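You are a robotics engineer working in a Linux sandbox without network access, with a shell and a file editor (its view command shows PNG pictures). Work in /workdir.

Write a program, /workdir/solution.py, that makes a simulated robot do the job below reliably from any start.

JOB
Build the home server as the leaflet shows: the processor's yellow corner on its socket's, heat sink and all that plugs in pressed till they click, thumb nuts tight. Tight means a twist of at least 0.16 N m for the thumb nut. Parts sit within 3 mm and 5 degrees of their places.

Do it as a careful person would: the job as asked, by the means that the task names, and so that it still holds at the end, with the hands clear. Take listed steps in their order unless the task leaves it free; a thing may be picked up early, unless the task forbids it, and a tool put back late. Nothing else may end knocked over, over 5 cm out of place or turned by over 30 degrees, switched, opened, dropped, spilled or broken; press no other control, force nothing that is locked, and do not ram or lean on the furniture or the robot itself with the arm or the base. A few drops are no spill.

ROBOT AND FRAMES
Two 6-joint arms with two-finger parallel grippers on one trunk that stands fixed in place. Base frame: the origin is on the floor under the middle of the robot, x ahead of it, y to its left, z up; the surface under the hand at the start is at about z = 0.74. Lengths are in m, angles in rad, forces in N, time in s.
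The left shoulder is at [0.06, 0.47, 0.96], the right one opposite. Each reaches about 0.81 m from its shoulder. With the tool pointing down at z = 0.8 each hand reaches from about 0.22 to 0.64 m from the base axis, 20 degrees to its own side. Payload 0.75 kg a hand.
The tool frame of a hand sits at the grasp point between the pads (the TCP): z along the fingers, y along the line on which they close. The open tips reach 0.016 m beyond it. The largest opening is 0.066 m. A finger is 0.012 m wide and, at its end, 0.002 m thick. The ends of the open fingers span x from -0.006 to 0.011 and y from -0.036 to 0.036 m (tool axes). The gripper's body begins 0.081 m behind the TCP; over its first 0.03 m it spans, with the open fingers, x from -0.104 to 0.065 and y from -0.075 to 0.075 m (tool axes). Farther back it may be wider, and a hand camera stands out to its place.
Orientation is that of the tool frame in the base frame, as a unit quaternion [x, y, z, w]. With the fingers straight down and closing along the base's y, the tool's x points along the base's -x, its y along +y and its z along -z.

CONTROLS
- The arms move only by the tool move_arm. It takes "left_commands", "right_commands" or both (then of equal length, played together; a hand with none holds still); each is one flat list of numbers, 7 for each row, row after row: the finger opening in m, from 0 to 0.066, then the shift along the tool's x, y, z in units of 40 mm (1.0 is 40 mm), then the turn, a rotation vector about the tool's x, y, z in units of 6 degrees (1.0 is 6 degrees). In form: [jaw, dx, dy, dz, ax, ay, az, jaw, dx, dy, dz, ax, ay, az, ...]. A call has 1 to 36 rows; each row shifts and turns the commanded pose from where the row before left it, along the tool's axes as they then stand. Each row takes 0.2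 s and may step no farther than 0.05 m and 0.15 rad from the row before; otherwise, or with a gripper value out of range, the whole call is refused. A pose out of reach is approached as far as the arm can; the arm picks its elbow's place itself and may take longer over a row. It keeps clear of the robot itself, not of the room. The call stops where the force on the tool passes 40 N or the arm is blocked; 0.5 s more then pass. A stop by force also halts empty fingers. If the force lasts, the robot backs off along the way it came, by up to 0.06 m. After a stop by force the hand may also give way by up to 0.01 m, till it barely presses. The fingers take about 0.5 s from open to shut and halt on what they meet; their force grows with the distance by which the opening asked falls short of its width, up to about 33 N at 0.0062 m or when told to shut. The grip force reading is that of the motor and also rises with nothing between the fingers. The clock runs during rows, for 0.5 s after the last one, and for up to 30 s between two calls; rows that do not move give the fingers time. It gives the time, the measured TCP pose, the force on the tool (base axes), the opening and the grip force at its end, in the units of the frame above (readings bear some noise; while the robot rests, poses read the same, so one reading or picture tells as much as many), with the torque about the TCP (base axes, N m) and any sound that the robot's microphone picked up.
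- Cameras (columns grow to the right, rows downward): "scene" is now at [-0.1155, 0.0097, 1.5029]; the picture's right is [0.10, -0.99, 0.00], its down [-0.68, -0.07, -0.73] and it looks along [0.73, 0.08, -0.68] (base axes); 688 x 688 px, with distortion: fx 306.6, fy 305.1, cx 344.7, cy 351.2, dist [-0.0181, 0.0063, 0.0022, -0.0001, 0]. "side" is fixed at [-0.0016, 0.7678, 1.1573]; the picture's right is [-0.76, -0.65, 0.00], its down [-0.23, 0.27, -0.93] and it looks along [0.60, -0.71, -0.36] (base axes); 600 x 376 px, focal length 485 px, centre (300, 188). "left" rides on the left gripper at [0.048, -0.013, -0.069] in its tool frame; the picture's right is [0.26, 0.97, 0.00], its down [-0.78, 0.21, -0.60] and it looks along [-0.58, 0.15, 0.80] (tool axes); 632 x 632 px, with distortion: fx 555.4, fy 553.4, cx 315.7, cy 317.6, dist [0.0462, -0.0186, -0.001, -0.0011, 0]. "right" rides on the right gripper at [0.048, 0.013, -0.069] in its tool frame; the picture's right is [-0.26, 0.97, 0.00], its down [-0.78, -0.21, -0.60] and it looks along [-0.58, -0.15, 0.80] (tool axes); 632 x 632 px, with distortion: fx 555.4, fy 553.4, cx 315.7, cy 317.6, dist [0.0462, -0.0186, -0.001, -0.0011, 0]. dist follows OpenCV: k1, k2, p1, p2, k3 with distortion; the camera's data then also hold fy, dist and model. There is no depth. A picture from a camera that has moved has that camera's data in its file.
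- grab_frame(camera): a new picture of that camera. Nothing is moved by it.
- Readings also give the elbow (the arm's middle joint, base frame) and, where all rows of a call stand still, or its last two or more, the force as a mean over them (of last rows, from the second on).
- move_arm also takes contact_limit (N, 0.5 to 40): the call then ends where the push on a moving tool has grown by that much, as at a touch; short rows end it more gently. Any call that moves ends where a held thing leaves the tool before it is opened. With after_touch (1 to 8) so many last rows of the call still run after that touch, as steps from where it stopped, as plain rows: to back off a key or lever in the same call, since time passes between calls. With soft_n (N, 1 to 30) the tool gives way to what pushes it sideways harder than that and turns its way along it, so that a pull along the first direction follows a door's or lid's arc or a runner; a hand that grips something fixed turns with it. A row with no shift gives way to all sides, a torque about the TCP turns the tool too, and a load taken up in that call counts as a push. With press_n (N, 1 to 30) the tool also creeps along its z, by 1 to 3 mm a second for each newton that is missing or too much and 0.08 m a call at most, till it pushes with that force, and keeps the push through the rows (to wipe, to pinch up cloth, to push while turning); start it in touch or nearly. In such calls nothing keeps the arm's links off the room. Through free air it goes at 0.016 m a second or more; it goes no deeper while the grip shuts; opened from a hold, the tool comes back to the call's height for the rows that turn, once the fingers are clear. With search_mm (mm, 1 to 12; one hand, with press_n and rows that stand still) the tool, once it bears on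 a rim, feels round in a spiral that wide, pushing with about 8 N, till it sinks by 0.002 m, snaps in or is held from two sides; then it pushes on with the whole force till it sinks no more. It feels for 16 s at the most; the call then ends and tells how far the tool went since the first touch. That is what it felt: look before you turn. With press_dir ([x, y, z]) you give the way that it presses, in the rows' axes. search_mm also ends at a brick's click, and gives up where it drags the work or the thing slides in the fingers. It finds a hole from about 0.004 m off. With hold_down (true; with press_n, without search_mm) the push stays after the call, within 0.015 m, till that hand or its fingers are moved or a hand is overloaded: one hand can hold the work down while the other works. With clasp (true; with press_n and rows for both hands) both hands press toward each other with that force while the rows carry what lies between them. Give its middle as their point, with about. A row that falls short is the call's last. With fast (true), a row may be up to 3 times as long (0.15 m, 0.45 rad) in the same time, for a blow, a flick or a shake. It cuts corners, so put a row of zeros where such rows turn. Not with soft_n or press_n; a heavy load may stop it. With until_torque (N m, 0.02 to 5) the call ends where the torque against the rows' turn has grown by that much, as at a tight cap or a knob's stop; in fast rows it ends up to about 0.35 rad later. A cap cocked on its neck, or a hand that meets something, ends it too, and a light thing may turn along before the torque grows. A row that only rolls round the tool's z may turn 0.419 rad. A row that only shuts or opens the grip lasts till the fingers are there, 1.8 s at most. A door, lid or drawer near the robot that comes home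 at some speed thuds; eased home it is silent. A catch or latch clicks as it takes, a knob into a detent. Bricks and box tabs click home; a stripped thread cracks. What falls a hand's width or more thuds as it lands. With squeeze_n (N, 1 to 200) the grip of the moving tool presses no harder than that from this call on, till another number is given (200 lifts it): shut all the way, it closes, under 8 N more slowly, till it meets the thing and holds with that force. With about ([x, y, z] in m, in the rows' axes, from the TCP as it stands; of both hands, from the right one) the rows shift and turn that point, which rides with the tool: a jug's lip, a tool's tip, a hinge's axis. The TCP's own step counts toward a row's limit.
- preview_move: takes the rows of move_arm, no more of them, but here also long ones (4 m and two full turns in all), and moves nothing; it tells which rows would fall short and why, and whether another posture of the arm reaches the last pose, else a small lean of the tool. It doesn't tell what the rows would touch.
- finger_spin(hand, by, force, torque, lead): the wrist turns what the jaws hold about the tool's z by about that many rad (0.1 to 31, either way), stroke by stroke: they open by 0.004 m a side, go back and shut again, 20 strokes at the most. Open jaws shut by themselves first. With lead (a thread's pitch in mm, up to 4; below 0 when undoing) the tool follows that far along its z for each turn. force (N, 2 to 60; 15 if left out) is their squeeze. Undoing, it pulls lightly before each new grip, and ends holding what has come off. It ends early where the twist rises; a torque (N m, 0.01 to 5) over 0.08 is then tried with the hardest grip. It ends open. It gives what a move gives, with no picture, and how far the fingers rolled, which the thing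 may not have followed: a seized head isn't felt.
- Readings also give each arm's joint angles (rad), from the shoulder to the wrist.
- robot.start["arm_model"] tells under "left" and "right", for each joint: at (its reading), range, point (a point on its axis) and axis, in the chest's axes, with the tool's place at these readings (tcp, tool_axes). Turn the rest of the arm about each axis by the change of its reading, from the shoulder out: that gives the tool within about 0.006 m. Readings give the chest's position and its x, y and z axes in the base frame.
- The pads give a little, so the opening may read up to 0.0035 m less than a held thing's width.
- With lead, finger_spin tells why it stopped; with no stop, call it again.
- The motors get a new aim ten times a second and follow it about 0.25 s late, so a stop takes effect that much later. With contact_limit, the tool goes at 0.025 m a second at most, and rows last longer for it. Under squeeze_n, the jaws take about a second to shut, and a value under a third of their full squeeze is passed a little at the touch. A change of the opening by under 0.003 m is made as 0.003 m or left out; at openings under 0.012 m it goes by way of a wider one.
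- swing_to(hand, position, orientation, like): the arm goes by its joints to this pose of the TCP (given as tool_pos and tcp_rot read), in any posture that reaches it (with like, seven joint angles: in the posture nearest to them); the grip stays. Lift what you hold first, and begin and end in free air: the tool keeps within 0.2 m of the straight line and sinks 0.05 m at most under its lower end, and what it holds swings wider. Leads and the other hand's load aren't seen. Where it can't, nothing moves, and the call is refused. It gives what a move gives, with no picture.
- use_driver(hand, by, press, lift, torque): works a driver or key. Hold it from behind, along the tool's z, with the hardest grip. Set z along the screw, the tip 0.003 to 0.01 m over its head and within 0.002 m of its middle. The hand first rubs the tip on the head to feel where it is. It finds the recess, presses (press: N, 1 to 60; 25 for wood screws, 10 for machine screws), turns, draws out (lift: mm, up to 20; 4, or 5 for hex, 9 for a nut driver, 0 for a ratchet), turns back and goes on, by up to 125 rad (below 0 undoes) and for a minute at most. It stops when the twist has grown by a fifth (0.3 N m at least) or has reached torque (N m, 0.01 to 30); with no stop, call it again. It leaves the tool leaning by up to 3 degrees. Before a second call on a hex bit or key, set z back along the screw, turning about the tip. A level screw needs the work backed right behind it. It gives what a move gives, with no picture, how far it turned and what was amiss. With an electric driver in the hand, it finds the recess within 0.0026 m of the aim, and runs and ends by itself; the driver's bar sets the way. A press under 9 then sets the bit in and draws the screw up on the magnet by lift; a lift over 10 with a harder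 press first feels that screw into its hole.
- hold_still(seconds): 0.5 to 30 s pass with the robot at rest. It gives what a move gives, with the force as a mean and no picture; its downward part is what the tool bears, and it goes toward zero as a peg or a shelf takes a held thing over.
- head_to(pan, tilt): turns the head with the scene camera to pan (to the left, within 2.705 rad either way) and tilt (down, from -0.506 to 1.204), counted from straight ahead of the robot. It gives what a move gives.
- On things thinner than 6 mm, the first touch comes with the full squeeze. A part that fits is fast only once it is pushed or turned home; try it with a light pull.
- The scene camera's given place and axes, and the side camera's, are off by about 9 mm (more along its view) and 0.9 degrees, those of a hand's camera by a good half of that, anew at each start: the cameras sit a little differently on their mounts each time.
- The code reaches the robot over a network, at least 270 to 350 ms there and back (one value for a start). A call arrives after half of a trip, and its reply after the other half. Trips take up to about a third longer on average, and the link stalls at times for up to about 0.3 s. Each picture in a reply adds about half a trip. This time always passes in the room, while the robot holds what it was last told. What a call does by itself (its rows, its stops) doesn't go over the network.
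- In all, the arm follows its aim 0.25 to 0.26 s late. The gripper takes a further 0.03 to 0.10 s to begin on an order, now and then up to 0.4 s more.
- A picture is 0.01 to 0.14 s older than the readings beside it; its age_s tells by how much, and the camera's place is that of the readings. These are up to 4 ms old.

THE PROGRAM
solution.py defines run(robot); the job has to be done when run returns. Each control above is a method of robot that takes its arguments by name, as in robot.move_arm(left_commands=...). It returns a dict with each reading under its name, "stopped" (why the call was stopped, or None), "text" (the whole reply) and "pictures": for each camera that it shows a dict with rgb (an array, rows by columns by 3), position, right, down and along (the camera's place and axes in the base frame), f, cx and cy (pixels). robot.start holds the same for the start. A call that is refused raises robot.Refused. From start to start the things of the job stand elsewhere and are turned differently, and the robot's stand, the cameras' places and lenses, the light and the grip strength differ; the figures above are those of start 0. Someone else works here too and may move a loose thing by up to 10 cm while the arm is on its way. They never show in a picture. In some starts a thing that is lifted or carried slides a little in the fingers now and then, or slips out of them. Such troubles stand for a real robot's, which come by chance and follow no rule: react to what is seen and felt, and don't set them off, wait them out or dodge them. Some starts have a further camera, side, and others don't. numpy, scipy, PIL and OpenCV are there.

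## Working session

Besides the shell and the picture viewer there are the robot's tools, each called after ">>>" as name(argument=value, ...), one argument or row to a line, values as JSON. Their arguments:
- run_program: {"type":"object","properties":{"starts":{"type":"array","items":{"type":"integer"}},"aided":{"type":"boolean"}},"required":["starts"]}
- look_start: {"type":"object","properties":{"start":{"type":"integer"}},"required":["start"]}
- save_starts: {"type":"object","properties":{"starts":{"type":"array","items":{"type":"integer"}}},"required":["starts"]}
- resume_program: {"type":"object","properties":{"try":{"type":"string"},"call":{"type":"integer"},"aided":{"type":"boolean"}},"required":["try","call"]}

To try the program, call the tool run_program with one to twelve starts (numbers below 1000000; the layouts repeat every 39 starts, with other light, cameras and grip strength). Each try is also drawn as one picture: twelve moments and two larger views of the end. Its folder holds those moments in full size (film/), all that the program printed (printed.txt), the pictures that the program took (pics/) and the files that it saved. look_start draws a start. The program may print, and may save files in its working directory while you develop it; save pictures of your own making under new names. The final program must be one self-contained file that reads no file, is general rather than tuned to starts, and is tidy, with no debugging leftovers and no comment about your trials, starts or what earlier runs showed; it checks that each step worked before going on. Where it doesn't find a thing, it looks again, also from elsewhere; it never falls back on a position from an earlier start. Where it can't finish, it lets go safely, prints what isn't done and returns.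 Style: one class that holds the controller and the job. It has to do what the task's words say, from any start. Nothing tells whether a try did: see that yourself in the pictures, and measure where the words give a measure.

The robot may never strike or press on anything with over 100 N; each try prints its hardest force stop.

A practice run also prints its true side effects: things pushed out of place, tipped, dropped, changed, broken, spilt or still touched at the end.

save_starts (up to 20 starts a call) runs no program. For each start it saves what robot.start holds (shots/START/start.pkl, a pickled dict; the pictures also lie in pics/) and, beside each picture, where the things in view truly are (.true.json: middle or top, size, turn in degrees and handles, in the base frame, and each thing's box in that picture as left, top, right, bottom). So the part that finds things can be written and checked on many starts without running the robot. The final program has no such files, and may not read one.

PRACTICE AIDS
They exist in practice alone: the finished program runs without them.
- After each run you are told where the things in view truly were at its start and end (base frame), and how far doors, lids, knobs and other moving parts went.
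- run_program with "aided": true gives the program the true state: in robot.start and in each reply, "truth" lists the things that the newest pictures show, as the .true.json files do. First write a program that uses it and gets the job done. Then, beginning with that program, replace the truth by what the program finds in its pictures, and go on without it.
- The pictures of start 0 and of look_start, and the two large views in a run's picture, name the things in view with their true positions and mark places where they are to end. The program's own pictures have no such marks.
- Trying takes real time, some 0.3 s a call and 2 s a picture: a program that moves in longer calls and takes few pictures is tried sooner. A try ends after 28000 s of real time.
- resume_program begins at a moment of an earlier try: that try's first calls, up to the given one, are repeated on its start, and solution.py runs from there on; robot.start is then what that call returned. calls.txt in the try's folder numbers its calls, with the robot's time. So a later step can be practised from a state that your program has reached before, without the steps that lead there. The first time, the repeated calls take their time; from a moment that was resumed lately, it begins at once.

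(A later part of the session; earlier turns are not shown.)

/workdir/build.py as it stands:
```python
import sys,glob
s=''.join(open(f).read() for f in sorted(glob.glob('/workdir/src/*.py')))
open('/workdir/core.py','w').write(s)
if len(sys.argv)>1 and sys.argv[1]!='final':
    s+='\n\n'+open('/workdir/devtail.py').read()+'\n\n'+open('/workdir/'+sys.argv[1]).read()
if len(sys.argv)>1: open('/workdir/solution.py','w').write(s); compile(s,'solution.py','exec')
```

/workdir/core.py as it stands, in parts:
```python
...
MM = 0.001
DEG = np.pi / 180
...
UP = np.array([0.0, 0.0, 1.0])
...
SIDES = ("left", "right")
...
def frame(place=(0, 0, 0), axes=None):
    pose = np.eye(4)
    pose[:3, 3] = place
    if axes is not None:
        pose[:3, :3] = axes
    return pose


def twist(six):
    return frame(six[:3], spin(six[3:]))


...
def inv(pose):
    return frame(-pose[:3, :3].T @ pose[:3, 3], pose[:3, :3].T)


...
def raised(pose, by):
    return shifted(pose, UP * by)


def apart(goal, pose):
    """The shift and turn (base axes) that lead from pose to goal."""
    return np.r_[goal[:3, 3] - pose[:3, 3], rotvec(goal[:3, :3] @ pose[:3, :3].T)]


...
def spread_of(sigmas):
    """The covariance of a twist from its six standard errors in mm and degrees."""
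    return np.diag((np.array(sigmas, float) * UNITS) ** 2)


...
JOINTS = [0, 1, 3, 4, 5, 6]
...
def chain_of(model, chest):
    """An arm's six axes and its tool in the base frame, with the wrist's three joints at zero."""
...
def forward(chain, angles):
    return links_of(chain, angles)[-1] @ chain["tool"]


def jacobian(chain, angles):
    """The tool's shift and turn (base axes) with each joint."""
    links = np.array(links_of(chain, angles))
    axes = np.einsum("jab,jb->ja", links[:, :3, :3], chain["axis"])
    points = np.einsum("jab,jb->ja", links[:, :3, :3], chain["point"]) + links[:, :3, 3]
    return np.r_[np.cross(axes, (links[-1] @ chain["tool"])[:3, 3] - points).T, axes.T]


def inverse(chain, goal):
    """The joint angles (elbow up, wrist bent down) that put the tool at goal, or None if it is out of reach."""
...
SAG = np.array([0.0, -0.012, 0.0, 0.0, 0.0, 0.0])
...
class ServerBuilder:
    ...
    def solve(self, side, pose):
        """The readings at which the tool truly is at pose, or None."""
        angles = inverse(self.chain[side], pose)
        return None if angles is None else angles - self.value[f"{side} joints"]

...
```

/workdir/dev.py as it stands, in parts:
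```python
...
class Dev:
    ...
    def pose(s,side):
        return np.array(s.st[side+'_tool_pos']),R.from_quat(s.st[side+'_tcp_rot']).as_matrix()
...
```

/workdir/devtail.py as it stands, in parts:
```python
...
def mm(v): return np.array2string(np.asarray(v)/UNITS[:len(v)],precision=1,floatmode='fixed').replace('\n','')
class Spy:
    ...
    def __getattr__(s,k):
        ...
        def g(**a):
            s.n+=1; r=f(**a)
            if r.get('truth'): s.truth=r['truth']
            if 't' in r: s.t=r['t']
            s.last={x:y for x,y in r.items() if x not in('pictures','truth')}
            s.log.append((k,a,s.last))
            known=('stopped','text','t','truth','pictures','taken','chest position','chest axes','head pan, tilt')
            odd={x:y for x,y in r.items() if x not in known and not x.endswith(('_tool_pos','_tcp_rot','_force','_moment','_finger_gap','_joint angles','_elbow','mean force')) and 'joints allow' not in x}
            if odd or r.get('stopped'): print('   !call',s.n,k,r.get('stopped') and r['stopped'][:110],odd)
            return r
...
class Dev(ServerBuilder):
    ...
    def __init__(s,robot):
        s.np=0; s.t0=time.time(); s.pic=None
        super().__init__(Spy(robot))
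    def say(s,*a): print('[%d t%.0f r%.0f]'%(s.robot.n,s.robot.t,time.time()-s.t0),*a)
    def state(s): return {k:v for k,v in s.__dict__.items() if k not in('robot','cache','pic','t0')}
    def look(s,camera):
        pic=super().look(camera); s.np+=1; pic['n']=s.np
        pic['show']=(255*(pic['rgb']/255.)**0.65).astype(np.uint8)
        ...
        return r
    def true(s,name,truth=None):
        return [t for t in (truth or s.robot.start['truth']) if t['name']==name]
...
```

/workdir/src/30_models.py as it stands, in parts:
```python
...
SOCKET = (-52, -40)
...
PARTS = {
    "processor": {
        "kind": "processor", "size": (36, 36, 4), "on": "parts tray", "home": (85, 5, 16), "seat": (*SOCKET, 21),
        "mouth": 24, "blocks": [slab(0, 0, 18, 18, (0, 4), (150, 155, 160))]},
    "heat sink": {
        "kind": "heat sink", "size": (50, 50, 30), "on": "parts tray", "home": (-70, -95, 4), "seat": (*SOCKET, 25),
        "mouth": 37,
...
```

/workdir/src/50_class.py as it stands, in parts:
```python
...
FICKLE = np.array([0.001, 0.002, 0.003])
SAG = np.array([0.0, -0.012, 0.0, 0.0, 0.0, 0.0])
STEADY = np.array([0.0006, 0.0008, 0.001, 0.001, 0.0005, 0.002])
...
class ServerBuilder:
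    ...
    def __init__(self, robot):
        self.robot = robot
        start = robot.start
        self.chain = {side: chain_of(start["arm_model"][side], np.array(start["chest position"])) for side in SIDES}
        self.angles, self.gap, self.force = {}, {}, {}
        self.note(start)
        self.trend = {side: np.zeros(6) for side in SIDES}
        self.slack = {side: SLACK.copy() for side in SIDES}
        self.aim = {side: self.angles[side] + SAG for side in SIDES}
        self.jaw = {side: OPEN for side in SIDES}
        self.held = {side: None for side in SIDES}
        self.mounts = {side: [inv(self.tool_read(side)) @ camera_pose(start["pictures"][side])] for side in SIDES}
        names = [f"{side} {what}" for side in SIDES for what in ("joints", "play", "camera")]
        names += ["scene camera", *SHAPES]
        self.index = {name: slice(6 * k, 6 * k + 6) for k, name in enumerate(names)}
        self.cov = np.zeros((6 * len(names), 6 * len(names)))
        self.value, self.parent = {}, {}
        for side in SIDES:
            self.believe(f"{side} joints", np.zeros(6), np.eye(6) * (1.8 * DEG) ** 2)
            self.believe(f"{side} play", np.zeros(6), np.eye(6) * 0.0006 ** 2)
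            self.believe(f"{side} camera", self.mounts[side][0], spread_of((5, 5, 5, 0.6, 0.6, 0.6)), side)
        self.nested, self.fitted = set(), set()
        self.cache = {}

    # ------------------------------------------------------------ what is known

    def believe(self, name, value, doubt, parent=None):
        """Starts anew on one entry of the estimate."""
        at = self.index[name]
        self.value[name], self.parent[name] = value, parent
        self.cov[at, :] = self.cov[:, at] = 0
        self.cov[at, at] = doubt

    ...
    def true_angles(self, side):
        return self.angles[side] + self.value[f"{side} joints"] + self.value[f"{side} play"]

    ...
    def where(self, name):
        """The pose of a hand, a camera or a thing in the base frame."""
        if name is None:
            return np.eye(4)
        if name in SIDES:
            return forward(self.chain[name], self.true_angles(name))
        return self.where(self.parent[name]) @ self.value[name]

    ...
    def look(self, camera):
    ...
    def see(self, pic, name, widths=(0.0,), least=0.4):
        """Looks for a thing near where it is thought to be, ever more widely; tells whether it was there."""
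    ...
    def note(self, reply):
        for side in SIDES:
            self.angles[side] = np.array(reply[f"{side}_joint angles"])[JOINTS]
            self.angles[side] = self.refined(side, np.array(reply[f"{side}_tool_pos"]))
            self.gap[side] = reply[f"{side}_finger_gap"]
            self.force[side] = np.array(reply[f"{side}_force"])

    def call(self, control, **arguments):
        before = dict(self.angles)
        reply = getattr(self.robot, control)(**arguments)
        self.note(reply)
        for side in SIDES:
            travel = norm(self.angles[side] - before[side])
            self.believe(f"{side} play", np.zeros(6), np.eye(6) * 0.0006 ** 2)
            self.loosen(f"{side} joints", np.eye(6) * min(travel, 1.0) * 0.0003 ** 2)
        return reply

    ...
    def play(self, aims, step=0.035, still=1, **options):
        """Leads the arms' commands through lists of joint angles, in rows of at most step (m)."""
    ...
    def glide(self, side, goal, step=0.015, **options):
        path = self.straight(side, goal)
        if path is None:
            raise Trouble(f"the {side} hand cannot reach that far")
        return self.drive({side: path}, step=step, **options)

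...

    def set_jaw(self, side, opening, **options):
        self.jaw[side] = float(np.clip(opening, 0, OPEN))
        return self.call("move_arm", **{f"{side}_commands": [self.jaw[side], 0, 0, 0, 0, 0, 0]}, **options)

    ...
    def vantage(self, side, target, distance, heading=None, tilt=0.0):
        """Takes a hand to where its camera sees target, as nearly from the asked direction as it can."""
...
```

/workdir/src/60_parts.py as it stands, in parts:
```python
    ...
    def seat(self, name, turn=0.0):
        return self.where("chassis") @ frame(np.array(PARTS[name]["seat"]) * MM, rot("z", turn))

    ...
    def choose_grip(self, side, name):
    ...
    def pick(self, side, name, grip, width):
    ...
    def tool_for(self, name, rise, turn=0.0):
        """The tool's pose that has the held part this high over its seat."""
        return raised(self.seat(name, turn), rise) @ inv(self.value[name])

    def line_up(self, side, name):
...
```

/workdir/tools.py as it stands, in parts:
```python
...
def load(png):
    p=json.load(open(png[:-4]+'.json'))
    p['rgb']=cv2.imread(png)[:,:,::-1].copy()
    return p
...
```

View /workdir/runs/010_start7/pics/000_scene.png

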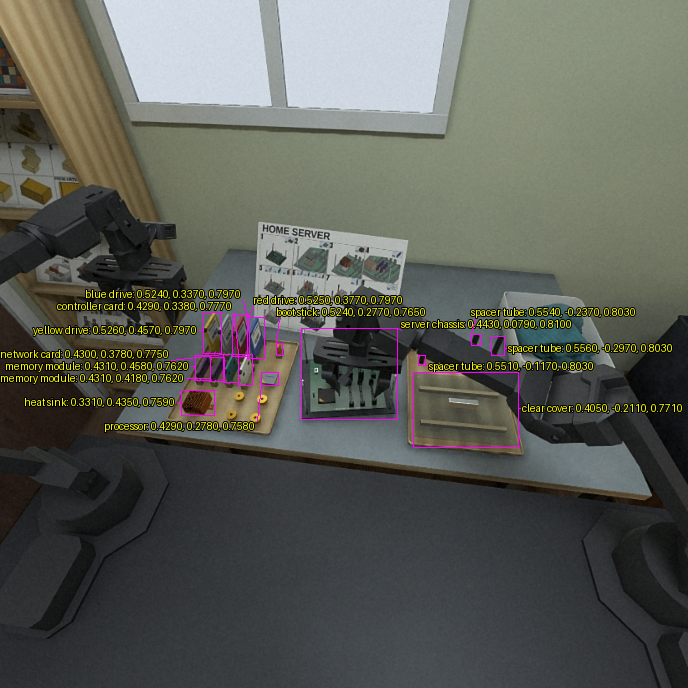

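View /workdir/shots/7/pics/000_side.png

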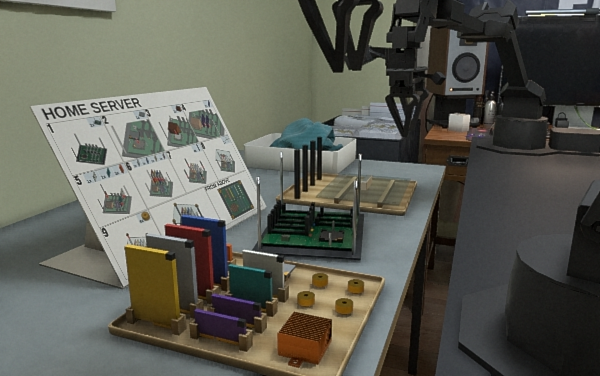

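```bash
cd /workdir && cat > k1.py <<'EOF'
from core import *
import pickle
np.set_printoptions(suppress=True,precision=3,linewidth=200)
log=pickle.load(open('runs/009_start7/log.pkl','rb'))
st=pickle.load(open('shots/7/start.pkl','rb'))
for side in SIDES:
    ch=chain_of(st['arm_model'][side],np.array(st['chest position']))
    q0=np.array(st[f'{side}_joint angles'])[JOINTS]
    T=forward(ch,q0+SAG)
    D=[];TAU=[]
    for k,a,r in log:
        if k!='move_arm': continue
        if a.get('press_n') or r['stopped']: break
        rows=a.get(f'{side}_commands')
        if rows is None: continue
        for row in np.reshape(rows,(-1,7)): T=T@twist(row[1:]*([0.04]*3+[6*DEG]*3))
        aim=inverse(ch,T)
        if aim is None: continue
        q=np.array(r[f'{side}_joint angles'])[JOINTS]
        tau=jacobian(ch,q).T@np.r_[r[f'{side}_force'],r[f'{side}_moment']]
        D.append(aim-q);TAU.append(tau)
    D=np.array(D);TAU=np.array(TAU)
    for j in range(6):
        p=np.polyfit(D[:,j],TAU[:,j],1); print(side,j,p,'rms',np.std(TAU[:,j]-np.polyval(p,D[:,j])),'corr',np.corrcoef(D[:,j],TAU[:,j])[0,1],'range',D[:,j].min(),D[:,j].max())
for k,a,r in log:
    if a.get('press_n'): print(a['press_n'],r['left_tool_pos'],r['left_force'],r['left_moment'],r.get('heard'),r['stopped']); 
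print([r['text'] for k,a,r in log if a.get('press_n')][2])
EOF
python3 k1.py
```

```text
left 0 [-55.151   0.074] rms 0.22836981945184062 corr -0.6439809807197634 range -0.0051072204569160284 0.007824826946253471
left 1 [-82.781  -0.832] rms 1.0675598688035437 corr -0.6546411940011466 range -0.039023385448637815 0.007002238248767334
left 2 [-289.381    0.713] rms 1.345813845997785 corr -0.7874658659820155 range -0.0131099376097914 0.013756604535327677
left 3 [ 3.975 -0.036] rms 0.16175671678174092 corr 0.0826671781898368 range -0.007474361383987672 0.00963440137000252
left 4 [-52.917  -0.194] rms 1.3044287182798513 corr -0.17903957742223425 range -0.019117057659250647 -9.11253230188036e-05
left 5 [-10.717   0.009] rms 0.05938393015461835 corr -0.7517851067982813 range -0.010780917851944793 0.014936000294527796
right 0 [-61.466   0.185] rms 0.32400065065724887 corr -0.46457087685093745 range -0.0003611206192695171 0.007711895397551238
right 1 [13.305  0.095] rms 0.762682237747282 corr 0.12122673927075127 range -0.01705886122997445 0.003536068978728074
right 2 [-305.322   -1.928] rms 2.092642341928442 corr -0.7048015874374446 range -0.017159886104485045 0.0022589592954262994
right 3 [-7.79  -0.095] rms 0.20710813586937324 corr -0.18189024007437576 range -0.011526516244381158 0.004199840588966743
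right 4 [-151.507    0.961] rms 1.6839472136308713 corr -0.4816069123989979 range -0.002613414785060053 0.01683802229596587
right 5 [-10.884   0.066] rms 0.08391202568453424 corr -0.7810124641083315 range -0.011497599795232877 0.017987856555680137
8 [0.3937, 0.1147, 0.7915] [-7.0, 7.2, 8.7] [0.36, 0.06, 0.07] None None
16 [0.3941, 0.1145, 0.7914] [-9.6, 8.7, 16.4] [0.14, 0.02, 0.11] None None
24 [0.3943, 0.1144, 0.7911] [-13.1, 14.1, 24.8] [0.55, 0.39, 0.08] None None
30 [0.3939, 0.1145, 0.7898] [-13.2, 13.9, 30.2] [0.7, 0.44, 0.07] snap None
8 [0.4078, 0.0563, 0.7785] [-4.1, 3.3, 3.5] [0.24, 0.06, -0.03] None None
16 [0.4087, 0.0549, 0.7764] [-9.9, 11.8, 17.1] [-0.16, 0.21, -0.2] None None
24 [0.4096, 0.053, 0.7717] [-8.4, 8.4, 15.9] [0.44, 0.24, -0.08] None None
30 [0.4098, 0.0529, 0.7715] [-14.0, 16.3, 30.4] [0.85, 0.55, -0.05] None None
8 [0.411, 0.0314, 0.7771] [-9.4, 11.3, 2.9] [0.15, -0.04, 0.09] None None
16 [0.4114, 0.0312, 0.7768] [-7.4, 7.2, 17.3] [0.62, 0.19, 0.12] None None
24 [0.4118, 0.0312, 0.7768] [-14.4, 17.5, 23.1] [0.64, 0.1, 0.1] None None
30 [0.4114, 0.0313, 0.7771] [3.7, -4.3, 2.2] [0.23, 0.02, -0.03] None stopped in row 3 (left hand): the force on the tool passed its limit at 40 N (the readings are from after the stop); the commanded pose is now the measured one
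t: 164.5
left_tool_pos: [0.3943, 0.1144, 0.7911]
left_tcp_rot: [0.625, 0.781, -0.003, 0.004]
left_force: [-13.1, 14.1, 24.8]
left_mean force: [-12.86, 13.46, 22.17]
left_moment: [0.55, 0.39, 0.08]
left_finger_gap: 0.0497
left_grip_force: 33.2
left_joint angles: [0.815, 0.684, 0.0, 1.468, 0.005, 0.984, -0.541]
left_elbow: [0.222, 0.2989, 1.1549]
right_tool_pos: [0.4015, -0.0511, 0.9835]
right_tcp_rot: [-0.649, 0.743, 0.105, 0.128]
right_force: [-1.3, 0.2, -0.1]
right_mean force: [-0.27, -0.09, 0.07]
right_moment: [0.0, 0.02, -0.02]
right_finger_gap: 0.0659
right_grip_force: 0.0
right_joint angles: [0.82, 0.459, 0.0, 1.211, 0.194, 1.197, -0.663]
right_elbow: [0.1871, -0.334, 1.202]
left joints allow a turn about the tool's z of: [2.443, -3.491]
chest position: [-0.0005, 0.0002, 0.96]
chest axes: [[1.0, 0.0, 0.0005], [0.0, 1.0, -0.0001], [-0.0005, 0.0001, 1.0]]
head pan, tilt: [0.129, 0.826]
```

```bash
cd /workdir && cat > k2.py <<'EOF'
from core import *
import pickle
np.set_printoptions(suppress=True,precision=3,linewidth=200)
log=pickle.load(open('runs/009_start7/log.pkl','rb'))
st=pickle.load(open('shots/7/start.pkl','rb'))
side='left'
ch=chain_of(st['arm_model'][side],np.array(st['chest position']))
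KP=np.array([43,265,227,78,37,10.4])
q=np.array([0.815, 0.684, 0.0, 1.468, 0.005, 0.984, -0.541])[JOINTS]
J=jacobian(ch,q); C=J@np.diag(1/KP)@J.T
print(np.linalg.inv(C)@[0,0,-0.02,0,0,0]); print(np.linalg.inv(C[:3,:3])@[0,0,-0.02])
print('dq for 30N',J.T@[0,0,-30,0,0,0]/KP,'free motion',C@[0,0,-30,0,0,0])
# regress the force on the joint lags
q0=np.array(st[f'{side}_joint angles'])[JOINTS]
T=forward(ch,q0+SAG)
A=[];B=[];A2=[];B2=[]
for k,a,r in log:
    if k!='move_arm': continue
    if a.get('press_n') or r['stopped']: break
    rows=a.get(f'{side}_commands')
    if rows is None: continue
    for row in np.reshape(rows,(-1,7)): T=T@twist(row[1:]*([0.04]*3+[6*DEG]*3))
    aim=inverse(ch,T)
    if aim is None: continue
    q=np.array(r[f'{side}_joint angles'])[JOINTS]
    J=jacobian(ch,q); W=np.r_[r[f'{side}_force'],r[f'{side}_moment']]
    print((aim-q)*1000, W, -np.linalg.solve(J.T,KP*(aim-q)))
EOF
python3 k2.py | head -60
```

```text
[ 10.534 -11.187 -22.888   0.997   0.983  -0.01 ]
[  6.32   -6.743 -22.671]
dq for 30N [ 0.     0.055  0.033 -0.     0.001 -0.   ] free motion [-0.015  0.016 -0.035  0.065  0.061 -0.   ]
[  7.825 -13.863  -4.124   2.55   -8.855   6.357] [-7.2   4.7  -3.9  -0.04  0.18 -0.13] [ 8.69  -1.805 -2.543  0.66   1.985 -0.059]
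[ -0.425 -23.324   7.904   1.612  -2.471  -3.576] [ 5.6  -3.7   1.8   0.09  0.03  0.1 ] [24.811 -8.572  1.584  1.871  5.004  0.026]
[  5.122  -7.098 -10.337   4.085  -4.526   2.396] [-9.1   5.3  -0.8  -0.04  0.09 -0.09] [-3.521  2.045 -6.228 -0.035 -0.692 -0.026]
[ -3.935 -25.714  11.571   0.121  -7.367  -3.724] [10.4  -2.1  -0.9   0.04 -0.01  0.08] [31.137 -6.315 -2.512  1.329  6.473 -0.022]
[ -1.648 -18.87    8.962  -3.865  -7.425   7.397] [ 7.8  -2.9   0.   -0.08  0.17  0.01] [ 26.357   1.819 -14.308  -1.783   2.968  -1.905]
[  2.253 -10.728  -7.6     0.328  -0.689   7.433] [-9.8  12.   -3.8  -0.12 -0.03 -0.13] [ 0.189  0.308 -5.691 -0.038  0.029 -0.078]
[ -3.554 -26.819  10.95    0.068  -3.473   8.296] [10.7  -3.5   3.    0.06 -0.17 -0.12] [ 29.837 -11.309   7.06    2.325   6.107  -0.132]
[  4.694  -4.522  13.757   2.158 -12.952  -4.252] [ 3.7  -0.7   3.7   0.09  0.07  0.07] [16.063 -8.159 -0.087  2.097  3.501  0.067]
[  6.568  -4.38    8.207  -1.934 -13.536  10.61 ] [-2.8   2.3   2.8  -0.03 -0.07 -0.1 ] [11.167 -4.958 -1.039  0.946  2.826 -0.09 ]
[  7.326 -22.031   8.532   2.025 -15.446   2.858] [ 5.3  -1.2  -3.3   0.02  0.08 -0.09] [ 21.02  -10.484 -11.725   2.554   4.536   0.052]
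[  7.382  -3.7    -4.335   4.571 -13.566  -7.754] [-8.7   5.2   3.    0.04  0.1   0.11] [-0.724  0.985 -1.214  0.581 -0.013  0.097]
[  7.387  -4.407  -2.388   1.142 -13.008  -0.707] [-6.2   3.3   3.4   0.17  0.11  0.07] [ 1.479  0.028 -1.629  0.348  0.639  0.014]
[ 7.386 -4.407 -2.389 -3.22  -7.319 11.697] [-7.    4.5   1.8  -0.06 -0.06 -0.1 ] [ 1.251  0.557 -2.127 -0.417  0.72  -0.136]
[ 7.386 -4.407 -1.389 -5.023 -8.824 14.936] [-6.7   4.2   1.8  -0.01 -0.12 -0.15] [ 2.31   0.078 -1.951 -0.501  1.1   -0.167]
[ 5.386 -6.407 -1.389  3.977 -8.824  3.936] [-4.1   2.7   1.9   0.    0.07 -0.06] [ 3.07  -0.96  -3.25   0.716  0.678 -0.019]
[  6.495 -30.251  -1.434  -0.574 -12.022  -1.885] [-0.8   0.5  -8.1  -0.02 -0.17  0.06] [ 16.843  -8.486 -16.677   1.921   3.724   0.096]
[ 5.188 -3.859  4.292  2.892 -8.066  3.9  ] [ 1.7  -1.1   4.2   0.07  0.08 -0.07] [ 6.51  -6.192 -0.869  1.623  1.315 -0.013]
[ 6.579 -5.862  3.127 -0.653 -8.3    4.538] [ 1.2   0.    2.4   0.07  0.13 -0.08] [ 6.616 -6.148 -2.184  1.39   1.589 -0.017]
[ 6.578 -5.862  2.127  4.058 -6.177  4.473] [ 0.1   0.9   3.    0.12 -0.01 -0.06] [ 5.603 -5.086 -2.428  1.423  0.991 -0.015]
[ 4.704 -7.28   2.02  -0.198 -8.65   4.509] [-2.6   4.5   2.4  -0.01  0.02 -0.06] [ 6.266 -6.045 -3.     1.407  1.49  -0.017]
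[ 4.704 -7.28   2.02   2.801 -8.735  2.509] [ 0.4   1.6   2.7  -0.02  0.02 -0.08] [ 6.218 -6.084 -3.004  1.622  1.249  0.017]
[ 4.704 -7.28   2.021  0.415 -4.724  2.446] [ 3.7  -3.6   1.6   0.01 -0.08  0.08] [ 5.969 -5.784 -3.32   1.291  1.276 -0.008]
[ 4.705 -7.28   0.02   1.116 -4.739  2.521] [-0.7   0.5   1.8   0.    0.03  0.06] [ 4.281 -3.959 -3.425  0.978  0.885 -0.001]
[ -3.012  -6.827  -9.306   9.634 -10.66  -10.781] [-11.1   10.6    2.5   -0.03  -0.17   0.09] [-4.172  3.715 -3.138  0.228 -1.335  0.112]
[ -1.034 -24.306   4.795   3.665 -11.707  -7.836] [ 4.4  -5.9  -2.3   0.22  0.08  0.04] [ 16.857 -18.551 -11.554   4.3     3.31    0.16 ]
[ -1.098  -0.762   2.989   0.571 -16.022  -2.809] [-2.5   1.    8.    0.21  0.27  0.08] [ 3.89  -4.44   1.001  1.377  1.125  0.05 ]
[  1.902  -0.762   4.989   0.571 -14.022  -2.809] [-7.5   8.6   6.6  -0.15  0.   -0.02] [ 5.672 -5.929  0.932  1.619  1.432  0.054]
[ -2.794 -32.245  -8.261   1.839  -5.967  -3.75 ] [-1.2  -0.3  -6.6  -0.08 -0.12  0.08] [ 10.25  -11.455 -15.505   2.58    2.008   0.079]
[-0.055  3.558  4.861  7.607 -3.822 -8.725] [ 2.2  -0.2   4.2   0.07  0.1  -0.01] [ 1.825 -0.804  4.479  1.374  0.393  0.143]
[ 7.602  5.171  1.871 -7.474 -9.171 10.663] [ 0.1   0.7   4.5  -0.01  0.12  0.06] [-0.694  1.782  6.212 -1.558  0.399 -0.124]
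[  6.979   2.064   1.853  -2.673 -14.311  11.086] [-3.2   0.9   3.5  -0.04  0.18 -0.11] [ 1.379  1.338  4.17  -0.757  0.909 -0.114]
[  6.979   2.065   1.853  -2.679 -14.467  12.326] [-2.4   1.8   4.4   0.05  0.13 -0.14] [ 1.394  1.406  4.185 -0.797  0.926 -0.136]
[  4.861   7.002   9.78    2.95  -19.117   1.974] [ 2.3   1.8   4.3  -0.01  0.14 -0.01] [ 5.887 -0.154  9.635  0.606  1.845  0.018]
[  4.881   6.605   9.635   0.302 -13.224  -4.859] [ 0.1   0.3   1.6  -0.04 -0.12  0.09] [ 5.66  -0.314  8.417  0.281  1.609  0.069]
[  3.881   4.605   7.635   2.302 -13.224  -4.859] [ 1.8  -0.2   6.3  -0.14  0.32  0.12] [ 4.969 -0.381  6.41   0.636  1.398  0.072]
[  4.371 -20.8    -6.245   0.717  -9.657  -2.216] [ -1.8    0.7  -10.8   -0.03  -0.15   0.11] [  7.467  -0.567 -18.085   0.357   1.815   0.046]
[  0.455 -14.693  11.579   2.052 -13.018   2.669] [ 1.2  -1.2   1.2   0.09  0.09 -0.17] [ 18.598 -19.809  -4.118   4.425   3.9     0.042]
[ 0.37  -8.479  2.167  7.038 -0.091 -6.357] [ 1.9  -1.6   0.9   0.14  0.03  0.12] [ 6.189 -6.825 -3.768  1.83   0.712  0.098]
[ 0.378 -9.159  0.164  3.709 -3.5   -1.351] [-1.4   0.8   0.2  -0.06 -0.15  0.1 ] [ 5.152 -5.529 -4.055  1.432  0.851  0.021]
[  0.377 -12.159   0.164   0.824 -10.769   9.771] [-1.1   1.5   0.8   0.11  0.04 -0.09] [ 7.368 -7.54  -4.895  1.803  1.729 -0.097]
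[  0.359 -33.711   0.776   1.474  -9.296   7.897] [ 6.7  -7.5  -6.9   0.    0.05 -0.06] [ 19.004 -20.075 -15.289   4.294   3.928  -0.06 ]
[  0.352 -39.023   0.908   1.468  -6.      7.903] [ 6.1  -7.4  -9.1  -0.16 -0.06 -0.05] [ 21.674 -22.934 -18.103   4.775   4.377  -0.058]
[  0.344 -38.921   1.04    5.426 -10.784   2.927] [ 8.1  -8.2  -7.8  -0.01  0.09 -0.06] [ 22.008 -23.48  -17.476   5.282   4.249   0.026]
[  1.601 -15.769  -1.957   3.502  -1.337  -3.971] [ 4.1  -5.1  -1.2   0.11  0.02  0.05] [ 6.698 -7.112 -7.639  1.666  1.078  0.056]
[  1.615 -10.338  -2.997   3.154  -1.482   3.636] [ 1.2   0.1  -1.2  -0.1  -0.03 -0.09] [ 3.109 -3.016 -5.162  0.814  0.445 -0.03 ]
[  1.627  -9.358  -3.092   2.066 -10.075   3.632] [-3.7   3.3   0.5   0.07  0.12 -0.1 ] [ 3.07  -2.969 -3.985  0.974  0.734 -0.031]
[  1.63  -10.689  -3.146   2.07  -13.491   2.629] [-5.1   4.7   0.4   0.09  0.11 -0.06] [ 3.917 -3.907 -4.356  1.258  0.983 -0.019]
[  0.63  -10.689  -3.146   6.081  -9.055  -8.12 ] [-0.7   0.9   1.7   0.12  0.2   0.13] [ 3.361 -3.83  -4.741  1.422  0.419  0.11 ]
[  0.63  -12.689  -3.146   8.446  -3.395  -5.303] [-2.6   3.6  -0.6  -0.04 -0.11  0.09] [ 4.067 -4.494 -6.2    1.538  0.27   0.079]
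[ -5.107  -9.714 -13.11    8.265  -7.246  -6.719] [-11.9   10.9   -0.2   -0.05  -0.11   0.09] [-6.164  5.66  -5.4   -0.387 -1.637  0.08 ]
[  2.204  -7.43   -3.182   6.798 -10.829  -3.429] [-3.    2.7   1.6   0.1  -0.01  0.06] [ 1.951 -1.9   -3.038  1.118  0.187  0.036]
[  2.26   -3.826  -2.011   5.287 -17.605  -5.451] [-5.8   5.9   5.5   0.27  0.01  0.06] [ 1.516 -1.486 -0.606  1.135  0.365  0.054]
```

```bash
cd /workdir && head -8 runs/009_start7/calls.txt | cut -c1-200; tail -3 runs/009_start7/calls.txt | cut -c1-200; tail -3 runs/009_start7/printed.txt | cut -c1-200; ls runs/009_start7 | head -20; du -sh runs; df -h . | tail -1; nproc
```

```text
1 4.0 s move_arm
2 5.9 s move_arm
3 9.1 s move_arm
4 9.4 s grab_frame
5 15.2 s move_arm
6 15.5 s grab_frame
7 20.3 s move_arm
8 20.6 s grab_frame
156 301.0 s move_arm
157 301.4 s grab_frame
158 302.2 s grab_frame
   truth memory module [0.43, 0.417, 0.762] -91.0 0 in chassis [-349.0   18.6   22.0]
{'left': array([0., 0., 0., 0., 0., 0.]), 'right': array([0., 0., 0., 0., 0., 0.])}
[158 t301 r183] end
calls.txt
film
film.png
log.pkl
o001.jpg
o002.jpg
o003.jpg
o004.jpg
o005.jpg
o006.jpg
o007.jpg
o008.jpg
o009.jpg
o010.jpg
o011.jpg
o012.jpg
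o013.jpg
o014.jpg
o015.jpg
o016.jpg
383M	runs
/dev/vda        252G  2.1G   80G   3% /
2
```

```bash
cd /workdir && python3 - <<'EOF'
import re
s=open('src/50_class.py').read()
s=s.replace("SAG = np.array([0.0, -0.012, 0.0, 0.0, 0.0, 0.0])","SAG = np.array([0.0, -0.012, 0.0, 0.0, -0.008, 0.0])\nSTIFFNESS = np.array([43.0, 265.0, 227.0, 78.0, 37.0, 10.4])")
s=s.replace('''        self.note(reply)
        for side in SIDES:
            travel''','''        self.note(reply)
        self.heard += str(reply.get("heard") or "")
        for side in SIDES:
            travel''')
s=s.replace('''        self.cache = {}
''','''        self.cache = {}
        self.heard = ""
''')
s=s.replace('''    def set_jaw(self''','''    def bear(self, side, pose, point, force, **options):
        """Keeps the tool at pose and has it push with force (N) through point, by winding up the joints' springs."""
        posture = self.solve(side, pose)
        posture = self.angles[side] if posture is None else posture
        wrench = np.r_[force, np.cross(point - pose[:3, 3], force)]
        torque = jacobian(self.chain[side], self.true_angles(side)).T @ wrench
        return self.play({side: [posture + SAG + torque / STIFFNESS]}, **{"step": 0.012, "still": 2, **options})

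    def set_jaw(self''')
open('src/50_class.py','w').write(s)
s=open('src/30_models.py').read()
s=s.replace('"seat": (*SOCKET, 25)','"seat": (*SOCKET, 26)')
open('src/30_models.py','w').write(s)
s=open('src/60_parts.py').read()
s+='''    def rise_of(self, name):
        return self.where(name)[2, 3] - self.seat(name)[2, 3]

    def press_home(self, side, name):
        """Pushes a held part straight down, ever harder, till it clicks."""
        self.heard = ""
        for force in (10, 18, 25, 31, 36):
            self.bear(side, self.tool_for(name, self.rise_of(name)), self.where(name)[:3, 3], -force * UP)
            if self.heard:
                break
        self.bear(side, self.where(side), self.where(name)[:3, 3], -2 * UP, step=0.02)
        return bool(self.heard)

    def let_go(self, side, name, width):
        self.set_jaw(side, width + 0.008)
        self.held[side] = None
        self.believe(name, frame(np.array(PARTS[name]["seat"]) * MM), spread_of((1, 1, 2, 1, 1, 1)), "chassis")
        self.glide(side, raised(self.where(side), 0.035))

'''
open('src/60_parts.py','w').write(s)
s=open('devtail.py').read()
s=s.replace("'head pan, tilt')","'head pan, tilt','stops so far')")
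s=s.replace('''        s.np=0; s.t0=time.time(); s.pic=None
        super().__init__(Spy(robot))''','''        s.np=0; s.t0=time.time(); s.pic=None
        if 'RESUME' in globals():
            s.robot=Spy(robot); st,n,s.robot.start=pickle.load(open(RESUME,'rb')); s.__dict__.update(st); s.robot.n=n; s.cache={}; s.note(robot.start)
        else: super().__init__(Spy(robot))
    def mark(s,tag=''):
        pickle.dump((s.state(),s.robot.n,{k:v for k,v in s.robot.start.items() if k!='pictures'}),open('c%03d.pkl'%s.robot.n,'wb')); s.say('MARK',tag)''')
s=s.replace("    def true(s,","""    def bear(s,side,pose,point,force,**k):
        r=super().bear(side,pose,point,force,**k)
        if s.verbose: s.say(' bear',np.asarray(force),'F',np.array(r.get(side+'_mean force')),'M',r[side+'_moment'],s.rel(s.held[side]) if s.held[side] else mm(apart(s.where(side),pose)))
        return r
    def true(s,""")
open('devtail.py','w').write(s)
s=open('build.py').read()
s=s.replace("if len(sys.argv)>1: open","if len(sys.argv)>2: s+='\\nRESUME=%r\\n'%glob.glob('/workdir/runs/%03d_*/c%03d.pkl'%(int(sys.argv[2]),int(sys.argv[3])))[0]\nif len(sys.argv)>1: open")
open('build.py','w').write(s)
EOF
cat > e3.py <<'EOF'
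def experiment(d):
    if 'RESUME' not in globals():
        d.warm()
        d.vantage('right',d.where('chassis')[:3,3]+UP*0.05,0.33,80*DEG,25*DEG)
    side='left'
    for name in list(PARTS)[:11]:
        if name in d.fitted: continue
        d.mark(name)
        m,grip,w=d.choose_grip(side,name); d.say('==',name,'merit %.2f'%m,'grip',mm(grip[:3,3]),grip[:3,2],grip[:3,0])
        d.pick(side,name,grip,w); d.st(side,'picked')
        if d.gap[side]<0.001: break
        d.line_up(side,name); d.st(side,'lined',name)
        entry=(PARTS[name]["mouth"] - PARTS[name]["seat"][2]) * MM
        for h in (max(entry-0.005,0.001),0.002 if entry>0.004 else -0.001):
            d.glide(side,d.tool_for(name,h),step=0.005,free=False); d.st(side,'down %.3f'%h,name)
        if name!='processor': ok=d.press_home(side,name)
        d.let_go(side,name,w); d.st(side,'left',name)
        for c in('left','right'):
            p=d.look(c); d.see(p,'chassis'); d.see(p,name); d.st(side,'seen',name)
        d.tr(name)
        d.fitted.add(name); d.nested.add(name)
    d.mark('done')
EOF
python3 build.py e3.py
```

```text
(no output)
```

>>> run_program(
  starts=[7],
  aided=true,
)

```text
start 7: the program ran to its end; ended at 302 s after 158 calls; force stops 0; side effects: none; picture: runs/011_start7/film.png
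truly, at the start (base frame, m): server chassis middle [0.443, 0.079, 0.81], turned -78.0 degrees; processor middle [0.429, 0.278, 0.758], turned -91.0 degrees; spacer tube middle [0.551, -0.117, 0.803], turned -88.0 degrees; spacer tube middle [0.553, -0.177, 0.803], turned -88.0 degrees; spacer tube middle [0.554, -0.237, 0.803], turned -88.0 degrees; spacer tube middle [0.556, -0.297, 0.803], turned -88.0 degrees; clear cover middle [0.405, -0.211, 0.771], turned -88.0 degrees; heat sink middle [0.331, 0.435, 0.759], turned -91.0 degrees; memory module middle [0.431, 0.458, 0.762], turned -91.0 degrees; memory module middle [0.431, 0.418, 0.762], turned -91.0 degrees; boot stick middle [0.524, 0.277, 0.765], turned -91.0 degrees; network card middle [0.43, 0.378, 0.775], turned -91.0 degrees; controller card middle [0.429, 0.338, 0.777], turned -91.0 degrees; red drive middle [0.525, 0.377, 0.797], turned -91.0 degrees; yellow drive middle [0.526, 0.457, 0.797], turned -91.0 degrees; blue drive middle [0.524, 0.337, 0.797], turned -91.0 degrees
truly, at the end (base frame, m): server chassis middle [0.443, 0.063, 0.81], turned -85.0 degrees; processor middle [0.399, 0.112, 0.763], turned -85.0 degrees; spacer tube middle [0.551, -0.117, 0.803], turned -88.0 degrees; spacer tube middle [0.553, -0.177, 0.803], turned -88.0 degrees; spacer tube middle [0.554, -0.237, 0.803], turned -88.0 degrees; spacer tube middle [0.556, -0.297, 0.803], turned -88.0 degrees; clear cover middle [0.405, -0.211, 0.771], turned -88.0 degrees; heat sink middle [0.399, 0.112, 0.781], turned -85.0 degrees; memory module middle [0.404, 0.052, 0.774], turned -85.0 degrees; memory module middle [0.413, 0.037, 0.785], turned -78.0 degrees; boot stick middle [0.566, 0.254, 0.765], turned -99.0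 degrees; network card middle [0.488, 0.37, 0.775], turned -99.0 degrees; controller card middle [0.482, 0.331, 0.777], turned -99.0 degrees; red drive middle [0.583, 0.359, 0.797], turned -99.0 degrees; yellow drive middle [0.595, 0.438, 0.797], turned -99.0 degrees; blue drive middle [0.576, 0.319, 0.797], turned -99.0 degrees
ined F [ 0.2 -0.6  3.6] gap 3.8 [-0.3  0.3 16.9  0.2  0.2  0.1]
[139 t271 r147] down 0.010 F [ 2.1 -3.   4. ] gap 3.8 [-0.2  0.5 10.2  0.2  0.1  0.1]
[140 t272 r148] down 0.002 F [ 1.3 -2.1 11.5] gap 3.8 [-0.0  0.6  8.3  0.2  0.0  0.1]
[141 t274 r149]  bear [ -0.  -0. -10.] F [ 3.6 -5.1 10.5] M [0.18, 0.37, 0.01] [-0.0  0.6  8.3  0.2  0.0  0.1]
[142 t275 r150]  bear [ -0.  -0. -18.] F [-4.5  5.9 15.8] M [-0.15, 0.14, 0.02] [-0.7  0.7  8.5 -0.1 -0.0  0.3]
[143 t277 r151]  bear [ -0.  -0. -25.] F [-2.6  4.  20.7] M [-0.07, 0.22, -0.01] [-0.8  0.8  8.4 -0.1  0.0  0.3]
[144 t278 r152]  bear [ -0.  -0. -31.] F [-3.9  5.4 25.5] M [-0.1, 0.21, -0.05] [-1.1  1.8  7.7 -0.1 -0.0  0.4]
[145 t280 r153]  bear [ -0.  -0. -36.] F [ 6.7 -7.5 32.7] M [0.17, 0.23, 0.0] [-0.9  1.9  7.5 -0.0 -0.1  0.4]
[146 t281 r154]  bear [-0. -0. -2.] F [-6.6  8.1  2.5] M [0.16, 0.22, -0.15] [-1.0  1.5  7.8 -0.1  0.0  0.5]
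[148 t284 r155] left F [-1.5  1.1 -6.6] gap 12.7 [0.0 0.0 0.0 0.0 0.0 0.0]
[149 t284 r156]  pic 28 left  chassis share 0.08 count 29 move [-0.6 -0.2 -0.6 -0.1  0.1  0.1] sd [0.1 0.1 0.2 0.1 0.1 0.0]
[149 t284 r156]  pic 28 left  second memory module share 0.36 count 43 move [-0.6  1.1  6.0  0.8 -1.1  3.8] sd [0.2 0.6 1.0 0.8 0.3 0.2]
[149 t284 r156] seen F [-1.5  1.1 -6.6] gap 12.7 [0.0 0.0 0.0 0.0 0.0 0.0]
[150 t284 r157]  pic 29 right chassis share 0.15 count 56 move [ 0.0 -0.6 -0.5 -0.1 -0.0  0.0] sd [0.1 0.1 0.3 0.1 0.1 0.1]
[150 t284 r157]  pic 29 right second memory module share 0.13 count 24 move [ 0.5 -2.1 -1.6  1.8  0.5  1.1] sd [0.7 0.5 1.4 0.7 0.8 0.5]
[150 t284 r157] seen F [-1.5  1.1 -6.6] gap 12.7 [0.0 0.0 0.0 0.0 0.0 0.0]
   truth memory module [0.404, 0.052, 0.774] -85.0 0 in chassis [  7.6 -39.8  34.0]
   truth memory module [0.413, 0.037, 0.785] -78.0 29 in chassis [ 23.3 -32.2  45.0]
[150 t284 r157] MARK controller card
[150 t284 r158] == controller card merit -9.00 grip [ 0.0  3.0 59.0] [ 0.  0. -1.] [-0. -1.  0.]
[152 t291 r161]  pic 30 left  parts tray share 0.06 count 20 move [ 0.4 -0.0 -0.4  0.0 -0.0 -0.0] sd [0.1 0.1 0.2 0.1 0.1 0.1]
[152 t291 r161]  pic 30 left  controller card share 0.07 count 6 move [ 2.0  0.6 -0.1 -0.0  0.1 -0.0] sd [0.2 0.3 0.4 0.2 0.2 0.2]
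[153 t294 r162]  settle 1 [ -0.6   0.1 -19.0   0.8   0.6  -0.6] -> [ 0.9 -0.2 -0.1  0.2  0.1  0.4]
[156 t299 r163]  settle 2 [-0.6  1.2 -1.2  0.1  0.1  0.2] -> [ 0.2  0.2 -0.8 -0.2  0.2 -0.2]
[158 t302 r164] picked F [-1.   0.1 -6.2] gap 0.0 
[158 t302 r164] MARK done
[158 t302 r164] end
```

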